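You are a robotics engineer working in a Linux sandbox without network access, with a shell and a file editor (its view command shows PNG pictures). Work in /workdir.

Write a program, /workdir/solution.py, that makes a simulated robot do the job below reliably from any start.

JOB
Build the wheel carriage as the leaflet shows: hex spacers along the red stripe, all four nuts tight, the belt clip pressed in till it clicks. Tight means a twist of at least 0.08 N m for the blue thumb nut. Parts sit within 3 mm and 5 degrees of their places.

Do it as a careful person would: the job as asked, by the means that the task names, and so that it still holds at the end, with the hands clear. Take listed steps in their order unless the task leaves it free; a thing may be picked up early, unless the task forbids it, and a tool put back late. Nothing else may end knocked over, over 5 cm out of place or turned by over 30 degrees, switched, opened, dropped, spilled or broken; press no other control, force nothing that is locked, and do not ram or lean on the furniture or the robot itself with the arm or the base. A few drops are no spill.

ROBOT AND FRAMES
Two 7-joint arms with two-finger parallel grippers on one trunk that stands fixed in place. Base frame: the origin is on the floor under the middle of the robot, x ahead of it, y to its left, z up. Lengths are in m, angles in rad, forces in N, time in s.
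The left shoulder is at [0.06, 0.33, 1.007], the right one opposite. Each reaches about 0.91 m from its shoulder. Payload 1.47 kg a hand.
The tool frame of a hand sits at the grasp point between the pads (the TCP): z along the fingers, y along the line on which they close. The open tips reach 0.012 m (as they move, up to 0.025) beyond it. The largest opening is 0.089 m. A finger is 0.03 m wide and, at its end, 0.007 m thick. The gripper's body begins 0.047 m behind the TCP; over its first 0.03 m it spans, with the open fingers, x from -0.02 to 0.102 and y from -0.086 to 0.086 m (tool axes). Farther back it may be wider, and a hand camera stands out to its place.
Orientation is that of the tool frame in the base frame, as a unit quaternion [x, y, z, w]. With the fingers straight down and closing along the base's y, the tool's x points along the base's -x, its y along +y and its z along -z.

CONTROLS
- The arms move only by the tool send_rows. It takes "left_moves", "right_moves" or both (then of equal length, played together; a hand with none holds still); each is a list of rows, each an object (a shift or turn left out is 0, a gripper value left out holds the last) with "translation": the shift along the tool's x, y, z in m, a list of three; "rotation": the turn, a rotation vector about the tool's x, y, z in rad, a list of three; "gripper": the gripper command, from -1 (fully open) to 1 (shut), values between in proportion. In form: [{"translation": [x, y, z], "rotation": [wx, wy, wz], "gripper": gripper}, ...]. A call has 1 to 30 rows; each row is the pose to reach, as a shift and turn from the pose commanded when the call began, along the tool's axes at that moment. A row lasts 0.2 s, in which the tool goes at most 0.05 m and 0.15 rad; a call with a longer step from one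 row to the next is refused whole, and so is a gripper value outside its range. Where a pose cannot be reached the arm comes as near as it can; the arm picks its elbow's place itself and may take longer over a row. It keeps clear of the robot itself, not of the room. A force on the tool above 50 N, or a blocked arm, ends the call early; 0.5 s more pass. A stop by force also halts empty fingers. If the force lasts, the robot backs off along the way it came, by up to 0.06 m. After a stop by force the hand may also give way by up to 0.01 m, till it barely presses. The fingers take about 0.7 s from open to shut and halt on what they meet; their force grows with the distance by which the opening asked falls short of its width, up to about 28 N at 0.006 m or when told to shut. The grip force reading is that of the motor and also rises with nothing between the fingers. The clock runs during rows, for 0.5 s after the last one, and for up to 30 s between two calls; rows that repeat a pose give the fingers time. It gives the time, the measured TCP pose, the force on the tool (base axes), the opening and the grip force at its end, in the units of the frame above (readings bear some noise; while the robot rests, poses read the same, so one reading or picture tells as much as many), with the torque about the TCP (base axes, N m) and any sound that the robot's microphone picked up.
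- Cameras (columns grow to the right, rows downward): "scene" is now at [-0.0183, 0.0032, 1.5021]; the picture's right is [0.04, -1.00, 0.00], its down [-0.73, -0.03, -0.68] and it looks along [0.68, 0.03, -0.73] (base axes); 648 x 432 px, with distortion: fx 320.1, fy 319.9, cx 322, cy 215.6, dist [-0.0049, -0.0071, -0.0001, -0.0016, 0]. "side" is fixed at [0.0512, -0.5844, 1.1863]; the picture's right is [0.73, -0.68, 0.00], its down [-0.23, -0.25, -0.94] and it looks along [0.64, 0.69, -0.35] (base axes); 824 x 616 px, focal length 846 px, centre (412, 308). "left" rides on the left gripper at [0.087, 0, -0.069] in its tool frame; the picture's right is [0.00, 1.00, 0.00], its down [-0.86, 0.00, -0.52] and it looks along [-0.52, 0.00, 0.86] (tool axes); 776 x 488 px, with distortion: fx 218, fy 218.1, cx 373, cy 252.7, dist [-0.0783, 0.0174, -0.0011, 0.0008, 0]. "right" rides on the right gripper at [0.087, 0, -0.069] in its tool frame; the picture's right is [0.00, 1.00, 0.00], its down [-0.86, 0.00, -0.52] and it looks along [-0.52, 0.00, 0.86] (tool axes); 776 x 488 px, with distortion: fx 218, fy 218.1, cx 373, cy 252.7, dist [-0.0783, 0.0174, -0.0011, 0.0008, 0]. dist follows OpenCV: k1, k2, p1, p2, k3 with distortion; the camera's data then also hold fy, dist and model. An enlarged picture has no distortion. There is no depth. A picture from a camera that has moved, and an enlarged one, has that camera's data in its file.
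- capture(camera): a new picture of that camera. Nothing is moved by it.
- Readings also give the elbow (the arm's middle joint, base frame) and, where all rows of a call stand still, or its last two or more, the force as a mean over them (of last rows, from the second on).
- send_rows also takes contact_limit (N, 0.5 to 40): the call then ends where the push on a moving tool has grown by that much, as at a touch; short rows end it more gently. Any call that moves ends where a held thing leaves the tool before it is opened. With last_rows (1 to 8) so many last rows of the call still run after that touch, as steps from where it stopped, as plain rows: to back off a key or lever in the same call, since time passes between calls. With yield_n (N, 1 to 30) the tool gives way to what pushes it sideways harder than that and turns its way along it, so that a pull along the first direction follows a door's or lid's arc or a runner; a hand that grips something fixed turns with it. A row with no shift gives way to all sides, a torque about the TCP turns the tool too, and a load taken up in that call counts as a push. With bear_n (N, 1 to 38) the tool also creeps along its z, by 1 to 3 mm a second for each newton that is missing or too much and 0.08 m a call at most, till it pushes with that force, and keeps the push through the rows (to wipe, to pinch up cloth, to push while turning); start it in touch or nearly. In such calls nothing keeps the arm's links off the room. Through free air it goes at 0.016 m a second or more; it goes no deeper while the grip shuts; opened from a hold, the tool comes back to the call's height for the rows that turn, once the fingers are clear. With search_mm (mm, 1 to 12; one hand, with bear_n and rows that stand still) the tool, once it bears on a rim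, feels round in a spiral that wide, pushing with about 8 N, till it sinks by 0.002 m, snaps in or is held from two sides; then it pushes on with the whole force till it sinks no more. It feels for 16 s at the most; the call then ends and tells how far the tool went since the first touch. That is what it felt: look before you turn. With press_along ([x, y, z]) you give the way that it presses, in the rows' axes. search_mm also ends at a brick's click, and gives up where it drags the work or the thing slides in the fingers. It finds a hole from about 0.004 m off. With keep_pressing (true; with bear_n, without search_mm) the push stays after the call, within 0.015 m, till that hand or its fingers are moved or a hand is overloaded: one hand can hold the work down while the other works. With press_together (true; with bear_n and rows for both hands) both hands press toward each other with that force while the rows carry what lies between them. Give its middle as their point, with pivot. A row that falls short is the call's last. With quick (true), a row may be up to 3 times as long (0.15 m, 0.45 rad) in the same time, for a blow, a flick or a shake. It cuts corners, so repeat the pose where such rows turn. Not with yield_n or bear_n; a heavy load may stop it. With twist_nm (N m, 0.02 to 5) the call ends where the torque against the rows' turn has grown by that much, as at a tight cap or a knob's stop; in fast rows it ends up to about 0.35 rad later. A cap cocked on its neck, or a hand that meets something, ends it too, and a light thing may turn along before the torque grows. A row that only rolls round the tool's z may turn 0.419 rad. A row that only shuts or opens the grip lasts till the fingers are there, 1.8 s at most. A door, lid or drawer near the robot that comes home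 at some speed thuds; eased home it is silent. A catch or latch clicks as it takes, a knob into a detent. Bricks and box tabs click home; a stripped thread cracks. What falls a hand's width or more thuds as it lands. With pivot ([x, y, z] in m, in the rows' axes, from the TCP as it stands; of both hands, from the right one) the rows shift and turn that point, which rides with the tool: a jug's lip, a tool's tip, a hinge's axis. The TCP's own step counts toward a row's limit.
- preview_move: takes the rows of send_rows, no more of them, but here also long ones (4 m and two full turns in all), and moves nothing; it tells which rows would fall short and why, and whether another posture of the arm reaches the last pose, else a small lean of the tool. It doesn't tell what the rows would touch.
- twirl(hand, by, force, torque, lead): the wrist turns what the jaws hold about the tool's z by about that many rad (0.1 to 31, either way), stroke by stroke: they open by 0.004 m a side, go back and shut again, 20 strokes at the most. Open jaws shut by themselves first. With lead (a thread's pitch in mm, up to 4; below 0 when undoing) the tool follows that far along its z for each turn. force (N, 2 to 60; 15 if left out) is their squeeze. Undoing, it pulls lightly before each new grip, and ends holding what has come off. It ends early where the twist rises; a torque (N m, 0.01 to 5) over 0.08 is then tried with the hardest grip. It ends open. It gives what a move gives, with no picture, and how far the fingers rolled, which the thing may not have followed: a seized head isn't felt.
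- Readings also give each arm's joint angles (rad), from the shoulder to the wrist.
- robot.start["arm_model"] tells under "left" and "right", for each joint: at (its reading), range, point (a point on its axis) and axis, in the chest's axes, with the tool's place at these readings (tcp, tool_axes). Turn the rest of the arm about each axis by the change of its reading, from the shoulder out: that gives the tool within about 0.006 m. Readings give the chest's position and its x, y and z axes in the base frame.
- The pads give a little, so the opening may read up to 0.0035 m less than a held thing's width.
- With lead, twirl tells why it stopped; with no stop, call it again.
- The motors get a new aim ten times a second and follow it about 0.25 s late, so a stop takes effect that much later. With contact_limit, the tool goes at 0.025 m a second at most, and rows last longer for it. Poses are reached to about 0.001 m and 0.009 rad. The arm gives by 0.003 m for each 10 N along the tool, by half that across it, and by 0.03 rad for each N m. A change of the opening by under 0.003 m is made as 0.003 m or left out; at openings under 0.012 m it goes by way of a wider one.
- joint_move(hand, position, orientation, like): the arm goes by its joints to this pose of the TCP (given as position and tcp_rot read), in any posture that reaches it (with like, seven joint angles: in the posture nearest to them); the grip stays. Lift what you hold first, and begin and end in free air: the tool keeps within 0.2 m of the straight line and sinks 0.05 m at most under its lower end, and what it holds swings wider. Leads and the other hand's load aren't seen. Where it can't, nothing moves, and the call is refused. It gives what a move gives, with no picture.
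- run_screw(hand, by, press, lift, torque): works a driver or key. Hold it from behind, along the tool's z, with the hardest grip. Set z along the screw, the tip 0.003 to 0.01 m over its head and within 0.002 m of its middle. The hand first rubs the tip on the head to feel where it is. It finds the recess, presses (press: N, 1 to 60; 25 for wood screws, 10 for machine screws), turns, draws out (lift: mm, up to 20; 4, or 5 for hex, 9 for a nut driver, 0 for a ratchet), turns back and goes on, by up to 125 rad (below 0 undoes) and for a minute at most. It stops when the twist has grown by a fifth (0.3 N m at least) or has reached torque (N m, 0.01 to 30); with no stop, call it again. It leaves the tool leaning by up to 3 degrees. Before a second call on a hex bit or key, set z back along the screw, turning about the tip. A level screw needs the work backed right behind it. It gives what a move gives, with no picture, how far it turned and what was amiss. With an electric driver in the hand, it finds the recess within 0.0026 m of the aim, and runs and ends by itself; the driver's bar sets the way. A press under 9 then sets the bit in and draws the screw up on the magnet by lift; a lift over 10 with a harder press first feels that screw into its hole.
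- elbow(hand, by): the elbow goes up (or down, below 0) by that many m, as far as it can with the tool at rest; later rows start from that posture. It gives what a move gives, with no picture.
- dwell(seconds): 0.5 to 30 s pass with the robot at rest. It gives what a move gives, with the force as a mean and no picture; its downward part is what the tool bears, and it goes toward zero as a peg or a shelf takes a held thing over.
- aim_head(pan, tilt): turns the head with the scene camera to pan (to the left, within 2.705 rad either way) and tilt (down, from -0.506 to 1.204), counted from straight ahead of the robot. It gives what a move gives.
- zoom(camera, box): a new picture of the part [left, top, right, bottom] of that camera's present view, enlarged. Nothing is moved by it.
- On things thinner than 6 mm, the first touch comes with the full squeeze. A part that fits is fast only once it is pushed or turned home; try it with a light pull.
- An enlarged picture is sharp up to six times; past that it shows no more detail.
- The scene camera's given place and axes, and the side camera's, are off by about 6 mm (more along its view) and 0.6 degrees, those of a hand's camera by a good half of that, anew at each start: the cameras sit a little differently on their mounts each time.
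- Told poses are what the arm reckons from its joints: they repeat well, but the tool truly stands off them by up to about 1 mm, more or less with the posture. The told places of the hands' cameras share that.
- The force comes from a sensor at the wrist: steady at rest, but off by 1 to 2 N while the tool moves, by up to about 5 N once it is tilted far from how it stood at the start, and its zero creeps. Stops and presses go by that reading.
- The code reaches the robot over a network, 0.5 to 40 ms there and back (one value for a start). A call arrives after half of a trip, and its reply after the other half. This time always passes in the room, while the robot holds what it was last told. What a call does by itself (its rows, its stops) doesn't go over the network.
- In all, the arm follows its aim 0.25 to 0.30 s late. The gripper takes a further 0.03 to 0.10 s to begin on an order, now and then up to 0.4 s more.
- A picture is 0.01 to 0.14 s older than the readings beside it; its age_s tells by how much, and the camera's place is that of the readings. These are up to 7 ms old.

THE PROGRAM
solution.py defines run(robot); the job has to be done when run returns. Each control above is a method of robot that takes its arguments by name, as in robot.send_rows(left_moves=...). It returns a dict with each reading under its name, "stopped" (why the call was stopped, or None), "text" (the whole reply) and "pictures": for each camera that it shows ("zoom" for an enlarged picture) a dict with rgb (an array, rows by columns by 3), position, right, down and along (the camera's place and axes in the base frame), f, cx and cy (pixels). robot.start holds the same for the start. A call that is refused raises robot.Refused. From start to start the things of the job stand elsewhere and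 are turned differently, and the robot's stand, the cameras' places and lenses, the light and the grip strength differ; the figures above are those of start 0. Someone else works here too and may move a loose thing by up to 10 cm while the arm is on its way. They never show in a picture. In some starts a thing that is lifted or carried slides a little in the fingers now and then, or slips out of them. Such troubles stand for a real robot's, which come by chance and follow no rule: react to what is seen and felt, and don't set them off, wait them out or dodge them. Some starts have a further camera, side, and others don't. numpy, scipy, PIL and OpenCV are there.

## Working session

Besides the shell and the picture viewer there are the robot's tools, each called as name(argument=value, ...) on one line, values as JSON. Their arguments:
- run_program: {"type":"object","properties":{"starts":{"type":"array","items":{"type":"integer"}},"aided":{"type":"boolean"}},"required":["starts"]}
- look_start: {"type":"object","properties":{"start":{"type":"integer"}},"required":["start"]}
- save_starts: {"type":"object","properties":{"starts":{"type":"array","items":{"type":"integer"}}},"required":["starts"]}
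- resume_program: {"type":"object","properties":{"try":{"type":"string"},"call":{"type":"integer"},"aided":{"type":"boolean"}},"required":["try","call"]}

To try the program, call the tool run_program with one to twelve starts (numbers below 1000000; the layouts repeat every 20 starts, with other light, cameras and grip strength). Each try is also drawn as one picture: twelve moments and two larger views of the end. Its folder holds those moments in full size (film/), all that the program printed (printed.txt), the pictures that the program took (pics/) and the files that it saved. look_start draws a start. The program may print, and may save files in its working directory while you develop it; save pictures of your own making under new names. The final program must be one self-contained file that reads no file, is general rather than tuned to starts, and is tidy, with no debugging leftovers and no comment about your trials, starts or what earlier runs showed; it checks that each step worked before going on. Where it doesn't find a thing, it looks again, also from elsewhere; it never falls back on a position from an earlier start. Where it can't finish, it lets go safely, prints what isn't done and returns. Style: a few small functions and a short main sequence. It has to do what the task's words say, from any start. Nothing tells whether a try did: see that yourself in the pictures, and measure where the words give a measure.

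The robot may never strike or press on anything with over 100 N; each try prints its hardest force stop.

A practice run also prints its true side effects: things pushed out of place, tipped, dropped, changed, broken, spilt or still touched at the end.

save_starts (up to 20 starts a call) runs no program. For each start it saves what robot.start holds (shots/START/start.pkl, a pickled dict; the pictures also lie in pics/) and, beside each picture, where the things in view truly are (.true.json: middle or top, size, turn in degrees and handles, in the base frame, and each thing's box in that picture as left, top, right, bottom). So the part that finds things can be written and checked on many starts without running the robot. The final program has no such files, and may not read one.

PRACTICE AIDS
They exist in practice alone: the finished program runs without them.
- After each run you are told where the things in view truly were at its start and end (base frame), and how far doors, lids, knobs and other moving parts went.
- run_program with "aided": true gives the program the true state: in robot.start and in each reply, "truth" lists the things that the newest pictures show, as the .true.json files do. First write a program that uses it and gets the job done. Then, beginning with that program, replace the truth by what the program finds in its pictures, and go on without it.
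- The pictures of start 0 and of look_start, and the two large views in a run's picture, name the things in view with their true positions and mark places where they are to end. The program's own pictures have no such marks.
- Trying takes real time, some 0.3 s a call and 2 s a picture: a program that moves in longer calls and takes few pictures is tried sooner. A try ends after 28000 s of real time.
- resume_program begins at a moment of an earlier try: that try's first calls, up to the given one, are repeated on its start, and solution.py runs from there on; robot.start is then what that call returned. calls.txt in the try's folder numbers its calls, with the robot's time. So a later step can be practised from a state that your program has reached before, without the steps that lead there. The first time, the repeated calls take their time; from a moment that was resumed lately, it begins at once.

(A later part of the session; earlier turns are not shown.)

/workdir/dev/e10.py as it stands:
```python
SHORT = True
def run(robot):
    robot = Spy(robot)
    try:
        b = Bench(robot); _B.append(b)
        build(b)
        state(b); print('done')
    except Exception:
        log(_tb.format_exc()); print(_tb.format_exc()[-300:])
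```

```bash
cd /workdir; cat dev/mk.sh dev/res.sh; wc -l dev/p*.py dev/dbg.py dev/e10.py; cat dev/p1_vision.py
```

```text
cd /workdir; cat dev/p1_vision.py dev/p2_hands.py dev/p3_bench.py $(ls dev/p4_job.py 2>/dev/null) dev/dbg.py dev/$1.py > solution.py; python3 -m py_compile solution.py; rm -rf __pycache__
# usage: res.sh exp run call  -> builds solution.py with S = last STATE logged at or before call
cd /workdir; sh dev/mk.sh $1; python3 - <<P >> solution.py
S=None
for l in open('runs/$2/log.txt'):
    w=l.split()
    if w and w[0].isdigit() and int(w[0])>$3: break
    if l.startswith('STATE'): S=l[6:]
print('\nS =',S)
P
  253 dev/p1_vision.py
  141 dev/p2_hands.py
   84 dev/p3_bench.py
  268 dev/p4_job.py
   61 dev/dbg.py
    9 dev/e10.py
  816 total
"""Builds the wheel carriage of the leaflet with two arms and their hand cameras.

Lengths are in m. A pose is [x, y, z, yaw] of the middle of a part's underside; at yaw 0 a
part's long side lies along y and the base's red stripe points away from the robot.
"""
import cv2
import numpy as np
from scipy.optimize import least_squares
from scipy.spatial.transform import Rotation

MM = 0.001
UP = np.array([0.0, 0.0, 1.0])

# The kit.
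HEIGHT = dict(round=9 * MM, hex=9 * MM, wheel=11 * MM, nut=12 * MM, plate=4 * MM, clip=18.5 * MM, base=8 * MM)
WIDTH = dict(round=12 * MM, hex=12 * MM, wheel=24 * MM, nut=16 * MM, plate=19 * MM, clip=24 * MM, base=69 * MM)
FACE = dict(round=('grey', 4.6), hex=('yellow', 4.4), wheel=('red', 5.8), nut=('blue', 5.6),
            plate=('grey', 20), clip=('yellow', 5.5))  # colour on a ring of that radius (mm)
POSTS = np.array([[20, 32, 0], [20, -32, 0], [-20, 32, 0], [-20, -32, 0]]) * MM  # stripe side first
STRIPE = np.array([32, 0, 8]) * MM  # its middle
POST_TOP = 52.5 * MM
SOCKET = 6 * MM
PLATE_STAND = 8.5 * MM
CENTRE = np.zeros(3)
SPACERS = ('hex', 'hex', 'round', 'round')
STACK = ((8 * MM, SPACERS), (17 * MM, ('wheel',) * 4), (28 * MM, SPACERS))  # height and parts of each layer
SEAT = dict(plate=37 * MM, nut=45.5 * MM, clip=42.5 * MM)  # where they rest before they are turned or pressed


# ---------------------------------------------------------------- shapes

def spin(yaw):
    return Rotation.from_euler('z', yaw).as_matrix()


def place(points, pose):
    return points @ spin(pose[3]).T + pose[:3]


def line(a, b, count):
    """Edge samples from a to b (given in mm), each a short segment along the edge."""
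    a, b = np.array(a) * MM, np.array(b) * MM
    middles = a + (np.arange(count)[:, None] + 0.5) / count * (b - a)
    half = (b - a) / np.linalg.norm(b - a) * 0.1 * MM
    return np.stack([middles - half, middles + half], 1)


def ring(radius, z, count, middle=0.0, arc=2 * np.pi):
    angles = middle + ((np.arange(count)[:, None] + 0.5) / count - 0.5) * arc + [-0.02, 0.02]
    return np.stack([radius * np.cos(angles), radius * np.sin(angles), z + 0 * angles], -1) * MM


def polygon(corners, z, count):
    return np.vstack([line([*a, z], [*b, z], count) for a, b in zip(corners, np.roll(corners, -1, 0))])


def rectangle(half_x, half_y, z, count):
    return polygon(np.array([[1, 1], [-1, 1], [-1, -1], [1, -1]]) * [half_x, half_y], z, count)


def thread(post, eye):
    """The bright threaded end of a post as seen from eye."""
    bearing = np.arctan2(*(eye - post)[1::-1])
    x, y, top = -2.5 * np.sin(bearing), 2.5 * np.cos(bearing), POST_TOP / MM
    sides = [line([s * x, s * y, top - 12], [s * x, s * y, top - 2.5], 10) for s in (1, -1)]
    return np.vstack(sides + [ring(1.5, top, 20)]) + post


def outline(kind, eye):
    """The edges by which a thing is known, in its own frame."""
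    top = HEIGHT.get(kind, 0) / MM
    if kind == 'round':
        edges = [ring(6.0, top, 48), ring(3.15, top, 24)]
    elif kind == 'hex':
        corners = [6.93 * np.array([np.cos(a), np.sin(a)]) for a in np.arange(6) * np.pi / 3]
        edges = [polygon(corners, top, 8), ring(2.7, top, 30)]
    elif kind == 'wheel':
        edges = [ring(8.0, top, 40), ring(6.95, top, 30), ring(4.55, top, 30)]
    elif kind == 'nut':
        edges = [ring(8.0, top, 54), ring(3.25, top, 20)]
    elif kind == 'plate':
        edges = [rectangle(29, 44, top, 24)] + [ring(3.0, top, 12) + post for post in POSTS]
    elif kind == 'clip':
        edges = [rectangle(6.9, 12, top, 14)]
    else:
        edges = [thread(post, eye) for post in POSTS]
    return np.vstack(edges)


# ---------------------------------------------------------------- seeing

def slopes(rgb):
    """Colour gradients along the columns and the rows, evened out over light and shade."""
    tone = cv2.GaussianBlur(np.sqrt(rgb.astype(np.float32) + 8), (0, 0), 0.9)
    return cv2.Sobel(tone, -1, 1, 0) / 8, cv2.Sobel(tone, -1, 0, 1) / 8


def sample(image, pixels):
    pixels = pixels.astype(np.float32)
    return cv2.remap(image, pixels[..., 0], pixels[..., 1], cv2.INTER_CUBIC)


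class View:
    """A picture with its camera; mount is the turn and shift of the camera off its told place."""

    def __init__(self, picture, mount=np.zeros(6)):
        told = Rotation.from_matrix(np.column_stack([picture[k] for k in ('right', 'down', 'along')]))
        self.picture, self.rgb = picture, picture['rgb']
        self.axes = (told * Rotation.from_rotvec(mount[:3])).as_matrix()
        self.eye = picture['position'] + told.apply(mount[3:])
        self.f, self.centre = picture['f'], np.array([picture['cx'], picture['cy']])

    def project(self, points):
        local = (points - self.eye) @ self.axes
        flat = local[..., :2] / np.maximum(local[..., 2:], 1e-3)
        if 'dist' in self.picture:
            r2 = (flat ** 2).sum(-1, keepdims=True).clip(0, 3)
            flat = flat * (1 + self.picture['dist'][0] * r2 + self.picture['dist'][1] * r2 ** 2)
        return self.f * flat + self.centre

    def on_level(self, pixels, z):
        rays = np.concatenate([(pixels - self.centre) / self.f, np.ones_like(pixels[..., :1])], -1) @ self.axes.T
        return self.eye + rays * (z - self.eye[2]) / rays[..., 2:]

    def plan(self, corner, shape, cell):
        """The level plane through corner as seen from above; rows run along x, columns along y."""
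        x, y = np.mgrid[:shape[0], :shape[1]] * cell
        return sample(self.rgb, self.project(corner + np.stack([x, y, 0 * x], -1)))

    def edges(self, kind, pose):
        return outline(kind, spin(-pose[3]) @ (self.eye - pose[:3]))


def search(view, kind, guess, span, turns=(0.0,), count=1):
    """The poses within span (in x and y) of guess at which the outline matches best."""
    top = guess[2] + HEIGHT.get(kind, POST_TOP)
    cell = np.linalg.norm(view.eye - [*guess[:2], top]) / view.f
    traces = [view.on_level(view.project(place(view.edges(kind, pose), pose)), top)[..., :2] - guess[:2]
              for pose in guess + np.outer(turns, [0, 0, 0, 1])]
    rim, reach = int(np.abs(traces).max() / cell) + 2, np.ceil(np.ones(2) * span / cell).astype(int)
    gy, gx = slopes(view.plan(np.r_[guess[:2] - (reach + rim) * cell, top], 2 * (reach + rim) + 1, cell))
    xx, yy, xy = (gx * gx).sum(2), (gy * gy).sum(2), (gx * gy).sum(2)
    field = np.dstack([yy - xx, -2 * xy]) / (xx + yy + 0.2 ** 2)[..., None]
    scores = []
    for trace in traces:
        angle = 2 * np.arctan2(*(trace[:, 1] - trace[:, 0]).T[::-1])
        template = np.zeros((2 * rim + 1, 2 * rim + 1, 2), np.float32)
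        rows, columns = np.round(trace.mean(1) / cell).astype(int).T + rim
        np.add.at(template, (rows, columns), np.c_[np.cos(angle), np.sin(angle)] / len(trace))
        scores.append(cv2.matchTemplate(field, template, cv2.TM_CCORR))
    best, turn = np.max(scores, 0), np.argmax(scores, 0)
    poses = []
    for _ in range(count):
        row, column = np.unravel_index(best.argmax(), best.shape)
        poses.append(guess + np.r_[([row, column] - reach) * cell, 0, turns[turn[row, column]]])
        cv2.circle(best, (int(column), int(row)), int(8 * MM / cell), -1.0, -1)
    return poses


def fit(view, kind, pose, free):
    """Refines the free entries of pose on the picture's edges; also gives the share of edges met."""
    pose, (gu, gv), edges = pose.copy(), slopes(view.rgb), view.edges(kind, pose)

    def misses(values):
        pose[free], bloom = values[:-1], values[-1]
        return ((view.project(place(edges.mean(1), pose)) - targets) * normals).sum(1) - bloom * brighter

    for reach in (4.0, 2.5, 2.0):
        ends = view.project(place(edges, pose))
        normals = (ends[:, 1] - ends[:, 0])[:, ::-1] * [1, -1]
        normals /= np.linalg.norm(normals, axis=1, keepdims=True)
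        steps = np.arange(-reach, reach + 0.01, 0.125)
        probes = ends.mean(1)[:, None] + steps[:, None] * normals[:, None]
        u, v, (nu, nv) = sample(gu, probes), sample(gv, probes), normals.T[..., None, None]
        across, along = u * nu + v * nv, u * nv - v * nu
        peak = np.arange(len(edges)), np.linalg.norm(across, axis=2).argmax(1)
        strength = np.linalg.norm(across[peak], axis=1)
        good = (strength > np.maximum(0.12, 2 * np.linalg.norm(along[peak], axis=1))) & (abs(steps[peak[1]]) < reach)
        targets, brighter = probes[peak], np.tanh(2 * across[peak].mean(1))
        if good.sum() < 12:
            return pose, 0.0
        result = least_squares(lambda values: np.r_[misses(values)[good], 0.5 * values[-1]], np.r_[pose[free], 0],
                               loss='cauchy', f_scale=0.4, x_scale=np.r_[np.array([MM, MM, MM, 0.02])[free], 5])
        met = good & (abs(misses(result.x)) < 1.0)
    return pose, met.mean()


def colour(view, points):
    """The name of the colour that the picture mostly has at these points."""
    r, g, b = np.median(sample(view.rgb, view.project(points)).reshape(-1, 3), 0) + 1
    if b > 1.35 * r and b > 1.1 * g:
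        return 'blue'
    if g > 1.15 * r:
        return 'green'
    if b < 0.85 * g:
        return 'yellow'
    return 'red' if r > 1.3 * g else 'grey'


def turns_of(kind):
    """The yaws at which an outline looks different."""
    limit, step = dict(hex=(30, 10), clip=(90, 10), plate=(90, 4)).get(kind, (0, 1))
    return np.radians(np.arange(-limit, limit + 1, step))


def confirm(view, kind, pose, least=0.5):
    """The refined pose, if edges and colour there are those of such a part; else None."""
    free = dict(hex=[0, 1, 3], clip=[0, 1, 3], plate=[0, 1, 2, 3]).get(kind, [0, 1])
    pose, share = fit(view, kind, pose, free)
    name, radius = FACE[kind]
    if share >= least and colour(view, place(ring(radius, HEIGHT[kind] / MM, 24), pose)) == name:
        return pose


def locate(view, kind, guess, span, least=0.5):
    """The pose of the part of that kind within span of guess, or None."""
    return confirm(view, kind, search(view, kind, guess, span, turns_of(kind))[0], least)


def find_stripe(view, middle, span):
    """The base's pose by its red stripe, or None."""
    corner = np.r_[middle[:2] - span, middle[2] + STRIPE[2]]
    r, g, b = np.moveaxis(view.plan(corner, (2 * span / MM).astype(int), MM).astype(np.float32), -1, 0)
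    red = (r > 1.6 * g + 10) & (b > 0.75 * g)
    count, labels = cv2.connectedComponents(cv2.dilate(red.astype(np.uint8), np.ones((13, 13))))
    for label in range(1, count):
        centre, size, angle = cv2.minAreaRect(np.argwhere(red & (labels == label)))
        if 70 < max(size) < 105 and min(size) < 9:
            for yaw in np.radians(angle + 90 * (size[0] > size[1]) + np.array([0, -180])):
                pose = np.r_[corner + np.r_[centre, 0] * MM - spin(yaw) @ STRIPE, np.angle(np.exp(1j * yaw))]
                if colour(view, place(ring(12, 8, 24), pose)) == 'grey':
                    return pose


def is_green(rgb):
    r, g, b = np.moveaxis(rgb.astype(np.float32), -1, 0)
    return (g > 1.2 * r + 2) & (g > 1.05 * b + 2)


def find_mat(views):
    """The corners of the mat, at the height where the views agree on it best; None if it isn't seen."""
    cell, best = 5 * MM, (0.3, None)
    for z in np.arange(0.55, 0.95, 0.003):
        corner = np.array([0.2, -0.7, z])
        votes = sum(is_green(view.plan(corner, (190, 280), cell)).astype(np.uint8) for view in views)
        count, labels, stats, _ = cv2.connectedComponentsWithStats(np.minimum(votes, 1))
        shared = np.bincount(labels[votes > 1], minlength=count + 1)
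        mat = shared.argmax()
        agreement = (votes[labels == mat] - 1.0).mean() if shared[mat] * cell ** 2 > 0.02 else 0
        if agreement > best[0]:
            box = cv2.boxPoints(cv2.minAreaRect(np.argwhere((labels == mat) & (votes > 1))))
            best = agreement, corner + np.c_[box * cell, np.zeros(4)]
    return best[1]
```

```bash
cd /workdir; cat dev/p2_hands.py dev/p3_bench.py
```

```text
# ---------------------------------------------------------------- hands

TIP = 25 * MM  # how far the fingertips reach beyond the TCP at small openings
FULL_OPENING = 88.8 * MM
WRIST = 0.247  # from the TCP back to the wrist joint
REACH = 0.715  # from the shoulder out to the wrist
ELBOW_UP = [-0.2, 0.4, 0.4, 1.8, -0.15, 1.1, -2.8]
CLEAR = 75 * MM  # height over the mat at which fingertips and loads pass over the work
STROKE = 3.65  # one stroke on a nut, in rad
PUSH = 2 * MM  # how far the hand leads a nut down during a stroke
TWIST = 0.13  # N m
NUDGES = np.array([[0, 0, 0], [1, 0, 0], [-1, 0, 0], [0, 1, 0], [0, -1, 0], [2, 0, 0], [-2, 0, 0]]) * MM
TRIES = 5


class Setback(Exception):
    """A step that did not work."""


def expect(result, otherwise):
    if result is None or (np.ndim(result) == 0 and not result):
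        raise Setback(otherwise)
    return result


def attitude(yaw, tilt=0.0):
    """Tool axes with the fingers down and leaning outward by tilt; they close along the turned y."""
    return Rotation.from_euler('ZY', [yaw, -tilt]).as_matrix() @ np.diag([-1.0, 1.0, -1.0])


def heading(axes):
    return np.arctan2(-axes[0, 1], axes[1, 1])


def command(opening):
    return float(np.clip(1 - 2 * opening / FULL_OPENING, -1, 1))


class Hand:
    """One arm with its gripper and camera; both hands share the latest readings."""

    def __init__(self, robot, name, readings):
        self.robot, self.name, self.readings = robot, name, readings
        self.side = 1 if name == 'left' else -1
        self.shoulder = np.array(readings['chest position']) + [0.06, 0.33 * self.side, 0]
        self.mount = np.zeros(6)
        self.floor = self.hold = self.taken_from = self.heard = None
        self.first_pose = self.position, self.axes

    position = property(lambda self: np.array(self.readings[self.name + '_position']))
    axes = property(lambda self: Rotation.from_quat(self.readings[self.name + '_tcp_rot']).as_matrix())
    force = property(lambda self: np.array(self.readings[self.name + '_contact_force']))
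    torque = property(lambda self: np.array(self.readings[self.name + '_torque']))
    width = property(lambda self: self.readings[self.name + '_width'])

    def call(self, control, **arguments):
        reply = getattr(self.robot, control)(**arguments)
        self.readings.update(reply)
        self.heard = reply.get('heard')
        return reply

    def send(self, rows, **options):
        return self.call('send_rows', **{self.name + '_moves': rows}, **options)

    def move(self, position, axes=None, opening=None, step=0.04, **options):
        """Goes in a straight line, easing in and out; gives why it was stopped, or None."""
        axes = self.axes if axes is None else axes
        shift = self.axes.T @ (position - self.position)
        turn = Rotation.from_matrix(self.axes.T @ axes).as_rotvec()
        count = int(1.6 * max(np.linalg.norm(shift) / step, np.linalg.norm(turn) / 0.14)) + 2
        if count > 28:
            halfway = (position + self.position) / 2, self.axes @ Rotation.from_rotvec(turn / 2).as_matrix()
            return self.move(*halfway, opening, step, **options) or self.move(position, axes, opening, step, **options)
        shares = np.sin(np.pi / 2 * np.minimum(np.arange(1, count + 3) / count, 1)) ** 2
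        grip = {} if opening is None else dict(gripper=command(opening))
        rows = [dict(translation=(shift * share).tolist(), rotation=(turn * share).tolist(), **grip) for share in shares]
        return self.send(rows, **options)['stopped']

    def roll(self, angle, push=0.0, opening=None, step=0.41, **options):
        """Sets the opening, shifts by push along the fingers and rolls about them; gives why it was stopped, or None."""
        count = int(abs(angle) / step) + 1
        rows = [dict(translation=[0, 0, push], rotation=[0, 0, angle * i / count]) for i in range(count + 1)]
        return self.send(([] if opening is None else [dict(gripper=command(opening))]) + rows, **options)['stopped']

    def raise_elbow(self, position, axes):
        """Goes to a pose in free air in the posture that keeps the elbow up, away from the room."""
        self.call('joint_move', hand=self.name, position=position.tolist(),
                  orientation=Rotation.from_matrix(axes).as_quat().tolist(), like=ELBOW_UP)

    def grip(self, opening):
        self.send([dict(gripper=command(opening))])

    def over(self, point):
        """The TCP's place at passing height over point."""
        return np.r_[point[:2], self.floor + CLEAR + TIP]

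    def rise(self):
        if self.over(self.position)[2] > self.position[2] + 2 * MM:
            self.move(self.over(self.position), step=0.02)

    def release(self):
        """Opens a little and rises."""
        self.hold = None
        self.grip(self.width + 7 * MM)
        self.rise()

    def look(self, point, zoom):
        """An enlarged picture around point."""
        lens, (position, axes) = View(self.robot.start['pictures'][self.name], self.mount), self.first_pose
        middle = lens.project(position + axes @ self.axes.T @ (point - self.position))
        size = np.array(lens.rgb.shape[1::-1])
        corner = np.clip(middle - size / zoom / 2, 0, size - size / zoom)
        reply = self.robot.zoom(camera=self.name, box=[*corner.tolist(), *(corner + size / zoom).tolist()])
        return View(reply['pictures']['zoom'], self.mount)

    def approach(self, point, yaw, period=None):
        """The most upright axes, turned to yaw as far as the wrist lets, with which the tips reach over point."""
        limit = np.arctan2(*(point - self.shoulder)[1::-1]) + 0.1 * self.side
        short = max(self.side * (limit - yaw), 0)
        yaw += self.side * (period * np.ceil(short / period) if period and short > 0.05 else short)
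        for tilt in np.arange(0, 0.9, 0.02):
            wrist = point + CLEAR * UP - (WRIST + TIP) * attitude(yaw, tilt)[:, 2]
            if np.linalg.norm(wrist - self.shoulder) < REACH:
                return attitude(yaw, tilt)
        raise Setback('a part is out of reach')

    def take_hold(self, pose):
        """Notes that a part at pose now rides with the tool."""
        self.hold = self.axes.T @ (pose[:3] - self.position), self.axes.T @ spin(pose[3])

    def held_pose(self):
        offset, turn = self.hold
        return np.r_[self.position + self.axes @ offset, heading(self.axes @ turn)]

    def carry(self, pose, **options):
        """Brings the held part to pose."""
        offset, turn = self.hold
        axes = spin(pose[3]) @ turn.T
        return self.move(pose[:3] - axes @ offset, axes, **options)


# ---------------------------------------------------------------- the bench

def calibrate(hand, marks):
    """Finds how the camera sits on the hand, and the mat's height, by viewing the same parts from several sides."""
    kinds, poses = [kind for kind, _ in marks], np.array([pose for _, pose in marks])
    middle, tops, sightings = np.median(poses[:, :3], 0), np.array([HEIGHT[kind] for kind in kinds]), []
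    first = np.r_[hand.mount, middle[2], poses[:, :2].ravel()]
    doubt = np.r_[[0.01] * 3, [5 * MM] * 3, 10 * MM, [20 * MM] * (2 * len(poses))]

    def misses(values):
        spots = values[7:].reshape(-1, 2)
        seen = [View(picture, values[:6]).on_level(pixels, values[6] + tops[which, None])[:, :2] - spots[which]
                for picture, which, pixels in sightings]
        return np.r_[np.concatenate(seen).ravel() / (0.2 * MM), (values - first) / doubt]

    values = first
    for yaw, tilt, height in ((0.1, 0, 0.18), (0.1, 0, 0.08), (0.8, 0, 0.1), (1.6, 0, 0.1), (1.6, 0.35, 0.1),
                              (0.1, 0.4, 0.08), (0.1, -0.2, 0.12)):
        hand.move(middle + height * UP, attitude(hand.side * yaw, tilt))
        view = hand.look(middle, 1.4 + 9 * height)
        found = [locate(view, kind, pose, 15 * MM, 0.4) for kind, pose in zip(kinds, poses)]
        which = [i for i, pose in enumerate(found) if pose is not None]
        if which:
            sightings.append((view.picture, which, view.project(np.array([found[i][:3] + tops[i] * UP for i in which]))))
            values = least_squares(misses, values, loss='soft_l1', x_scale=doubt).x
            hand.mount, poses[:, 2], poses[:, :2] = values[:6], values[6], values[7:].reshape(-1, 2)
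    hand.floor = values[6]
    return len(sightings) >= 5 and np.median(abs(misses(values))) < 2


class Bench:
    """The two hands and what they know about the mat and the base."""

    def __init__(self, robot):
        readings = dict(robot.start)
        self.left, self.right = self.hands = [Hand(robot, name, readings) for name in ('left', 'right')]
        self.robot, self.covered = robot, False
        self.mat = self.base = self.active = None

    def use(self, hand):
        """Makes room for hand."""
        if self.active not in (None, hand):
            self.park(self.active)
        self.active = hand
        return hand

    def unfold(self, hand):
        """From wherever the hand starts: inward first, then forward, so that the arm sweeps no wall."""
        for x in (hand.position[0], hand.shoulder[0] + 0.36):
            hand.move(np.array([x, 0.22 * hand.side, self.mat[2] + 0.27]), opening=FULL_OPENING)
        hand.raise_elbow(self.mat + [-0.14, 0.25 * hand.side, 0.22], attitude(0.1 * hand.side))

    def hover(self, hand, offset, axes):
        hand.rise()
        position = self.mat + np.array(offset) * [1, hand.side, 1]
        hand.move(position, axes, FULL_OPENING)
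        if abs(hand.readings[hand.name + '_joint angles'][2] - ELBOW_UP[2]) > 0.3:
            hand.raise_elbow(position, axes)

    def park(self, hand):
        self.hover(hand, [-0.14, 0.25, 0.22], attitude(0.1 * hand.side))

    def overview(self, hand):
        self.hover(self.use(hand), [-0.06, 0.16, 0.22], attitude(0.0, 0.26))
        return hand.look(self.mat + [0, 0.12 * hand.side, 0], 2)

    def survey(self, hand, kind):
        """The parts of that kind on the hand's side of the mat."""
        middle = np.r_[self.mat[:2] + [0, 0.12 * hand.side], hand.floor + PLATE_STAND * (kind == 'plate'), 0]
        view, poses = self.overview(hand), []
        for guess in search(view, kind, middle, np.array([0.16, 0.2]), turns_of(kind), 16):
            pose = confirm(view, kind, guess, 0.4)
            if pose is not None and all(np.linalg.norm(pose[:2] - other[:2]) > WIDTH[kind] for other in poses):
                poses.append(pose)
        return poses

    def on(self, spot, height):
        """The pose at that spot of the base, that high over the mat."""
        return np.r_[place(spot + height * UP, self.base), self.base[3]]

    def on_base(self, pose):
        return (abs(spin(-self.base[3]) @ (pose[:3] - self.base[:3]))[:2] < [0.04, 0.054]).all()
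```

```bash
cd /workdir; cat dev/p4_job.py dev/dbg.py dev/e10.py; cat dev/lm.py
```

```text
# ---------------------------------------------------------------- taking parts

def close_up(hand, kind, pose):
    return hand.look(pose[:3] + HEIGHT[kind] * UP, 3.2 if kind == 'plate' else 6)


def see(hand, kind, pose, span, least=0.5):
    return locate(close_up(hand, kind, pose), kind, pose, span, least)


def crowding(view, kind, pose, yaw):
    """The share of the fingers' footprints beside a part that is not bare mat."""
    x, y = np.mgrid[-17:18:2, 3:21:2].reshape(2, -1) * MM
    y = np.r_[y + WIDTH[kind] / 2, -y - WIDTH[kind] / 2]
    pixels = view.project(place(np.c_[np.r_[x, x], y, 0 * y], np.r_[pose[:3], yaw]))
    body = np.vstack([ring(WIDTH[kind] / MM / 2 + 2, z, 16)[:, 0] for z in (0, HEIGHT[kind] / MM)])
    hull = cv2.convexHull(view.project(place(body, pose)).astype(np.float32))
    beside = [cv2.pointPolygonTest(hull, pixel.tolist(), False) < 0 for pixel in pixels]
    return np.mean(beside & ~is_green(sample(cv2.blur(view.rgb, (5, 5)), pixels[None])[0]))


def grip_axes(hand, kind, pose, view=None):
    """Tool axes for gripping a part; with a view, turned so that the fingers have room beside it."""
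    period = dict(hex=np.pi / 3, clip=np.pi, plate=np.pi).get(kind)
    axes = hand.approach(pose[:3], pose[3], period)
    if view is None or period == np.pi:
        return axes
    turns = np.arange(0, np.pi, period or np.pi / 12)
    costs = [crowding(view, kind, pose, heading(axes) + hand.side * turn) + 0.03 * turn for turn in turns]
    return hand.approach(pose[:3], heading(axes) + hand.side * turns[np.argmin(costs)])


def grip_point(kind, pose, axes):
    """Where the TCP goes so that the pads' lower ends meet the part."""
    lean = -axes[2, 0]
    low = dict(plate=5 * MM, clip=10 * MM).get(kind, 1.2 * MM) + 13 * MM * lean
    return pose[:3] + low * UP - min(40 * MM * lean, 8 * MM) * axes[:, 0] * [1, 1, 0] - TIP * axes[:, 2]


def take(hand, kind, pose):
    """Grips the part at pose."""
    axes = grip_axes(hand, kind, pose)
    hand.move(hand.over(grip_point(kind, pose, axes)), axes, WIDTH[kind] + 10 * MM)
    pose = expect(see(hand, kind, pose, 10 * MM), f'the {kind} has gone')
    axes = grip_axes(hand, kind, pose, hand.look(pose[:3], 4))
    point = grip_point(kind, pose, axes)
    if not np.allclose(axes, hand.axes, atol=0.1):
        hand.move(hand.over(point), axes)
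    hand.move(point, axes, step=6 * MM, contact_limit=3)
    expect(np.linalg.norm(hand.position - point) < 2.5 * MM, f'the fingers met something beside the {kind}')
    expect(see(hand, kind, pose, 3 * MM, 0.25), f'the {kind} has gone')
    hand.grip(0)
    expect(abs(hand.width - WIDTH[kind]) < 2.5 * MM, f'the grip missed the {kind}')
    pose = expect(see(hand, kind, pose, 4 * MM, 0.25), f'the {kind} shifted in the grip')
    hand.take_hold(pose if kind in ('clip', 'plate') else np.r_[pose[:3], heading(axes)])
    hand.taken_from = hand.held_pose()


def fetch(bench, kind):
    """Finds a loose part of that kind and lifts it; gives the hand that holds it."""
    for hand in bench.hands if kind in ('round', 'hex', 'plate') else bench.hands[::-1]:
        poses = [pose for pose in bench.survey(hand, kind) if not bench.on_base(pose)]
        for pose in sorted(poses, key=lambda pose: np.linalg.norm(pose[:2] - bench.base[:2])):
            pose = see(hand, kind, pose, 4 * MM, 0.65 if kind == 'plate' else 0.5)
            if pose is not None:
                take(hand, kind, pose)
                hand.rise()
                return hand
    raise Setback(f'no {kind} is to be seen')


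def let_go(hand):
    """Frees the hand; what it still holds goes back to where it was taken from."""
    if hand.hold is not None and hand.width > 5 * MM:
        hand.rise()
        hand.carry(hand.taken_from + [0, 0, CLEAR, 0])
        hand.carry(hand.taken_from, step=6 * MM, contact_limit=2)
    hand.release()


# ---------------------------------------------------------------- the base

def see_base(bench, hand, guess, span=8 * MM):
    """The base's pose by its posts, or by the top plate once that is on; None if it isn't near guess."""
    if bench.covered:
        seat = np.array([0, 0, SEAT['plate'], 0])
        pose = see(hand, 'plate', guess + seat, span, 0.35)
        return None if pose is None else pose - seat
    view = hand.look(guess[:3] + POST_TOP * UP, 3.5)
    pose, share = fit(view, 'posts', search(view, 'posts', guess, span, np.radians(np.arange(-6, 7, 2)))[0], [0, 1, 2, 3])
    if share > 0.35 and abs(pose[2] - guess[2]) < 3 * MM:
        return pose


def bring_base(bench):
    """Sets the base on the near side of the mat, where both hands reach it upright."""
    hand, handle = bench.left, np.array([-20, 0, 30]) * MM
    base = expect(find_stripe(bench.overview(hand), np.r_[bench.mat[:2], hand.floor], np.array([0.16, 0.3])),
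                  'the base is not to be seen')
    for height, limit in ((55 * MM, None), (0, 3)):
        axes = hand.approach(place(handle, base), base[3])
        hand.move(place(handle, base) + height * UP - TIP * axes[:, 2], axes, step=0.04 if height else 6 * MM,
                  **(dict(contact_limit=limit) if limit else {}))
        if height:
            base = expect(see_base(bench, hand, base, 10 * MM), 'the base has gone')
    hand.grip(0)
    expect(abs(hand.width - WIDTH['base']) < 3 * MM, 'the grip missed the base')
    hand.take_hold(base)
    goal = np.r_[bench.mat[:2] + spin(base[3])[:2, :2] @ [-0.085, 0], base[2:]]
    hand.carry(base + [0, 0, 4 * MM, 0])
    hand.carry(goal + [0, 0, 4 * MM, 0], step=15 * MM)
    hand.carry(goal - [0, 0, MM, 0], step=2 * MM, contact_limit=3)
    hand.hold = None
    hand.grip(FULL_OPENING)
    hand.rise()
    bench.base = expect(see_base(bench, hand, goal), 'the base did not come along')


# ---------------------------------------------------------------- fitting parts

def line_up(bench, hand, kind, spot):
    """Holds the part over its spot on the base, measuring both afresh."""
    hand.carry(bench.on(spot, CLEAR))
    expect(hand.width > WIDTH[kind] - 3 * MM, f'the {kind} slipped out')
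    held = hand.held_pose()
    pose = expect(see(hand, kind, held, 3 * MM, 0.25), f'the {kind} slid in the fingers')
    note('drift', kind, pose - held)
    expect(np.linalg.norm(pose[:3] - held[:3]) < MM, f'the {kind} slid in the fingers')
    hand.take_hold(pose if kind in ('clip', 'plate') else np.r_[pose[:3], held[3]])
    bench.base = expect(see_base(bench, hand, bench.base), 'the base has gone')


def put_on(bench, kind, spot, seat):
    """Fetches a part and lowers it onto its spot on the base."""
    hand = fetch(bench, kind)
    mouth = SEAT['plate'] + HEIGHT['plate'] + SOCKET if kind == 'clip' else POST_TOP
    for nudge in NUDGES:
        line_up(bench, hand, kind, spot)
        hand.carry(bench.on(spot + nudge, mouth + 3 * MM))
        note('aim', kind, hand.held_pose() - bench.on(spot + nudge, mouth + 3 * MM))
        hand.carry(bench.on(spot + nudge, seat - 0.5 * MM), step=4 * MM, contact_limit=4)
        note('end', kind, hand.held_pose() - bench.on(spot + nudge, seat))
        if hand.held_pose()[2] - bench.base[2] < min(seat + 4 * MM, mouth - MM):
            break
    else:
        raise Setback(f'the {kind} would not go on')
    hand.hold = None
    if kind == 'nut':
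        hand.roll(STROKE, PUSH)
        hand.roll(-STROKE, -PUSH, WIDTH[kind] + 6 * MM)
    hand.release()
    note('seated', kind, see(hand, kind, bench.on(spot, seat), 3 * MM, 0.25) - bench.on(spot, seat))


def steady(bench, hand):
    """Grips the top plate at the hand's end, leaning out of the other hand's way."""
    axes = attitude(bench.base[3] - hand.side * np.pi / 2, 0.65)
    point = bench.on(np.array([0, 44 * MM * hand.side, 0]), 29 * MM)[:3] - 21 * MM * axes[:, 2]
    hand.move(point - 0.05 * axes[:, 2], axes, 0.08)
    hand.move(point, axes, step=0.01, contact_limit=3)
    hand.grip(0)
    expect(abs(hand.width - 58 * MM) < 3 * MM, 'the grip missed the top plate')


def tighten(bench, hand, spot):
    """Runs a nut down stroke by stroke till the twist rises, then proves that twist with a fresh grip."""
    opening, outward = WIDTH['nut'] + 6 * MM, attitude(bench.base[3] - hand.side * np.pi / 2)
    hand.move(bench.on(spot, 65 * MM + TIP)[:3], outward, opening)
    view, nut = close_up(hand, 'nut', bench.on(spot, SEAT['nut'])), bench.on(spot, SEAT['nut'])
    nut = expect(locate(view, 'nut', nut, 8 * MM, 0.25), 'a nut is not on its post')
    nut = fit(view, 'nut', nut, [0, 1, 2])[0]
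    note('nut before', 'nut', nut - bench.on(spot, 0))
    hand.move(np.r_[nut[:2], bench.base[2] + 47.5 * MM + TIP], outward, step=0.01, contact_limit=3)
    hand.roll(-STROKE / 2 + 0.6 * hand.side)
    start = heading(hand.axes)
    for _ in range(16):
        stopped = hand.roll(STROKE, PUSH, 0, twist_nm=TWIST)
        hand.roll(-((start - heading(hand.axes) + 0.5) % (2 * np.pi) - 0.5), 0 if stopped else -PUSH, opening)
        if stopped:
            break
    proved = hand.roll(0.6, 0, 0, step=0.1, twist_nm=TWIST)
    hand.grip(opening)
    hand.move(hand.position + 20 * MM * UP)
    hand.roll((heading(hand.axes) - heading(outward) + np.pi) % (2 * np.pi) - np.pi)
    view = close_up(hand, 'nut', nut)
    nut = fit(view, 'nut', search(view, 'nut', np.r_[nut[:2], bench.base[2] + 42 * MM, 0], 5 * MM)[0], [0, 1, 2])[0]
    note('nut after', 'nut', nut - bench.on(spot, 0))
    expect(proved and nut[2] - bench.base[2] < 43.5 * MM, 'a nut is not tight')


def tighten_nuts(bench):
    """Each hand tightens the two nuts at its end while the other holds the carriage."""
    def stand_by(hand):
        hand.move(bench.base[:3] + [0, 0.17 * hand.side, 0.15], attitude(-hand.side * np.pi / 2))

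    bench.base = expect(see_base(bench, bench.active, bench.base), 'the base has gone')
    for hand in bench.hands:
        bench.park(hand)
        hand.roll(-hand.side * (1.5 * np.pi - 0.1))
    for turner, holder in (bench.hands, bench.hands[::-1]):
        steady(bench, holder)
        for spot in POSTS[POSTS[:, 1] * turner.side > 0]:
            tighten(bench, turner, spot)
        stand_by(turner)
        holder.grip(0.08)
        holder.move(holder.position - 0.06 * holder.axes[:, 2])
        stand_by(holder)
    for hand in bench.hands:
        hand.roll(hand.side * (1.5 * np.pi - 0.1))
        bench.park(hand)


def press_clip(bench):
    """Presses the clip home with the shut fingertips."""
    hand = bench.active
    hand.move(bench.on(CENTRE, CLEAR + TIP)[:3], attitude(bench.base[3]), 0)
    for force in (25, 38, 40):
        hand.move(bench.on(CENTRE, 25 * MM + TIP)[:3], step=5 * MM, contact_limit=force)
        if hand.heard in ('snap', 'click'):
            return hand.release()
    raise Setback('the clip did not click')


# ---------------------------------------------------------------- the job

def get_ready(bench):
    """Finds the mat, brings both hands over it and calibrates their cameras."""
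    corners = find_mat([View(bench.robot.start['pictures'][name]) for name in ('scene', 'left', 'right')])
    bench.mat = expect(corners, 'the mat is not to be seen').mean(0)
    for hand in bench.hands:
        hand.floor = bench.mat[2]
        bench.unfold(hand)
    for hand, kinds in ((bench.right, ('wheel', 'nut')), (bench.left, ('round', 'hex'))):
        marks = [(kind, pose) for kind in kinds for pose in bench.survey(hand, kind)]
        expect(len(marks) > 2 and calibrate(hand, marks), 'a hand camera could not be calibrated')


def attempt(bench, name, step, *arguments):
    """Does a step, freeing the hands and beginning it anew after a setback."""
    for _ in range(TRIES):
        try:
            return step(bench, *arguments)
        except Setback as setback:
            reason = setback
            note('SETBACK', name, reason)
            for hand in bench.hands:
                let_go(hand)
    raise Setback(f'{name} and all later steps: {reason}')


def build(bench):
    attempt(bench, 'getting ready', get_ready)
    attempt(bench, 'placing the base', bring_base)
    for seat, kinds in STACK:
        for kind, post in zip(kinds, POSTS):
            attempt(bench, f'fitting a {kind}', put_on, kind, post, seat)
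    attempt(bench, 'fitting the top plate', put_on, 'plate', CENTRE, SEAT['plate'])
    bench.covered = True
    if globals().get('SHORT'): return
    for post in POSTS:
        attempt(bench, 'fitting a nut', put_on, 'nut', post, SEAT['nut'])
    attempt(bench, 'tightening the nuts', tighten_nuts)
    attempt(bench, 'fitting the clip', put_on, 'clip', CENTRE, SEAT['clip'])
    attempt(bench, 'pressing the clip', press_clip)
    for hand in bench.hands:
        bench.park(hand)


# ---- dev only
import time as _time, traceback as _tb
np.set_printoptions(precision=4, suppress=True, linewidth=220)
_T0 = _time.time()
def log(*a):
    with open('log.txt', 'a') as f: print(*a, file=f)
def mm(p): return np.round(np.array(p) * ([1e3] * 3 + [57.296])[:len(p)], 2).tolist()
class Spy:
    def __init__(s, robot, n=0):
        s.robot, s.n, s.start, s.Refused = robot, n, robot.start, robot.Refused
        s.truth = robot.start.get('truth')
    def __getattr__(s, name):
        def call(**k):
            s.n += 1
            try: r = getattr(s.robot, name)(**k)
            except Exception as e:
                log(s.n, name, 'REFUSED', e); raise
            if r.get('truth'): s.truth = r['truth']
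            h = k.get('hand') or k.get('camera') or ('left' if 'left_moves' in k else 'right')
            o = {a: b for a, b in k.items() if not a.endswith('_moves') and a not in ('hand', 'box', 'camera')}
            if h + '_position' in r:
                rows = k.get(h + '_moves', [])
                e = Rotation.from_matrix(Rotation.from_quat(r[h + '_tcp_rot']).as_matrix() @ np.diag([-1., 1, -1])).as_euler('ZYX', degrees=True)
                extra = {a: b for a, b in r.items() if a not in s.start and a not in ('truth', 'left_moves') and 'mean' not in a and 'allow' not in a}
                log(s.n, name, h, len(rows), o or '', 'p', mm(r[h + '_position']), 'e', np.round(e, 1).tolist(), 'F', r[h + '_contact_force'], 'T', r[h + '_torque'], 'w %.1f' % (1e3 * r[h + '_width']), r[h + '_grip_force'], 'el', np.round(r[h + '_elbow'], 2).tolist(), 't', r['time_s'], 'real %d' % (_time.time() - _T0), (r['stopped'] or '')[:75], {a: b for a, b in extra.items() if not a.startswith('stopped')} or '')
            else: log(s.n, name, h, o or '')
            s.last = r
            return r
        return call
_fit = fit
VERB = [False]
def fit(view, kind, pose, free):
    p, q = _fit(view, kind, pose, free)
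    if view.f > 500 and VERB[0]: log('    fit', kind, mm(p), 'share %.2f' % q)
    return p, q
def state(b): log('STATE', repr([b.mat.tolist(), b.base.tolist(), [(h.mount.tolist(), float(h.floor), h.hold and [x.tolist() for x in h.hold]) for h in b.hands]]))
def restore(robot, S):
    robot = Spy(robot)
    pics = {}
    for n in ('left', 'right'):
        pics[n] = robot.capture(camera=n)['pictures'][n]
    robot.start = dict(robot.start); robot.start.update(robot.dwell(seconds=0.5)); robot.start['pictures'] = pics
    b = Bench(robot); b.mat, b.base = np.array(S[0]), np.array(S[1])
    for h, (m, f, hold) in zip(b.hands, S[2]): h.mount, h.floor, h.hold = np.array(m), f, hold and tuple(map(np.array, hold))
    b.active = min(b.hands, key=lambda h: abs(h.position[1]))
    VERB[0] = True
    return robot, b
_B = []
def note(tag, kind, x):
    log('  NOTE', tag, kind, mm(x) if isinstance(x, np.ndarray) else x)
    if tag == 'SETBACK':
        print(tag, kind, x)
        _B[0].robot.capture(camera=_B[0].active.name); _B[0].robot.capture(camera='scene')
_attempt = attempt
def attempt(bench, name, *a):
    log('==', name)
    if bench.base is not None: state(bench)
    VERB[0] = name != 'getting ready'
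    return _attempt(bench, name, *a)
SHORT = True
def run(robot):
    robot = Spy(robot)
    try:
        b = Bench(robot); _B.append(b)
        build(b)
        state(b); print('done')
    except Exception:
        log(_tb.format_exc()); print(_tb.format_exc()[-300:])
import sys,pickle,cv2,numpy as np
def grid(ims,cols):
    h=max(i.shape[0] for i in ims); w=max(i.shape[1] for i in ims)
    rows=(len(ims)+cols-1)//cols
    out=np.zeros((rows*h,cols*w,3),np.uint8)
    for k,i in enumerate(ims):
        r,c=divmod(k,cols); out[r*h:r*h+i.shape[0],c*w:c*w+i.shape[1]]=i
    return out
def put(ims,cols,name='dev/m.png'): cv2.imwrite(name,grid(ims,cols)[...,::-1])
def load(run): return pickle.load(open(f'runs/{run}/log.pkl','rb'))
import json,glob
def pic(run,n):
    calls=[int(l.split()[0]) for l in open(f'runs/{run}/log.txt') if l.split()[1:2] in (['zoom'],['capture']) and 'REFUSED' not in l]
    fs=sorted([f for f in glob.glob(f'runs/{run}/pics/*.json') if not f.split('/')[-1].startswith('000_')],key=lambda f:int(f.split('/')[-1].split('_')[0]))
    f=fs[len(fs)-len(calls)+calls.index(n)]
    p={k:(np.array(v) if isinstance(v,list) else v) for k,v in json.load(open(f)).items()}
    p['rgb']=np.ascontiguousarray(cv2.imread(f.replace('.json','.png'))[...,::-1]); return p
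def show(run,ns,cols=2,scale=1.0):
    ims=[]
    for n in ns:
        im=cv2.resize(pic(run,n)['rgb'],None,fx=scale,fy=scale,interpolation=cv2.INTER_AREA); cv2.putText(im,str(n),(5,20),0,0.6,(255,255,0),2); ims.append(im)
    put(ims,cols)
if __name__=='__main__': show(sys.argv[1],list(map(int,sys.argv[4:])),int(sys.argv[2]),float(sys.argv[3]))
```

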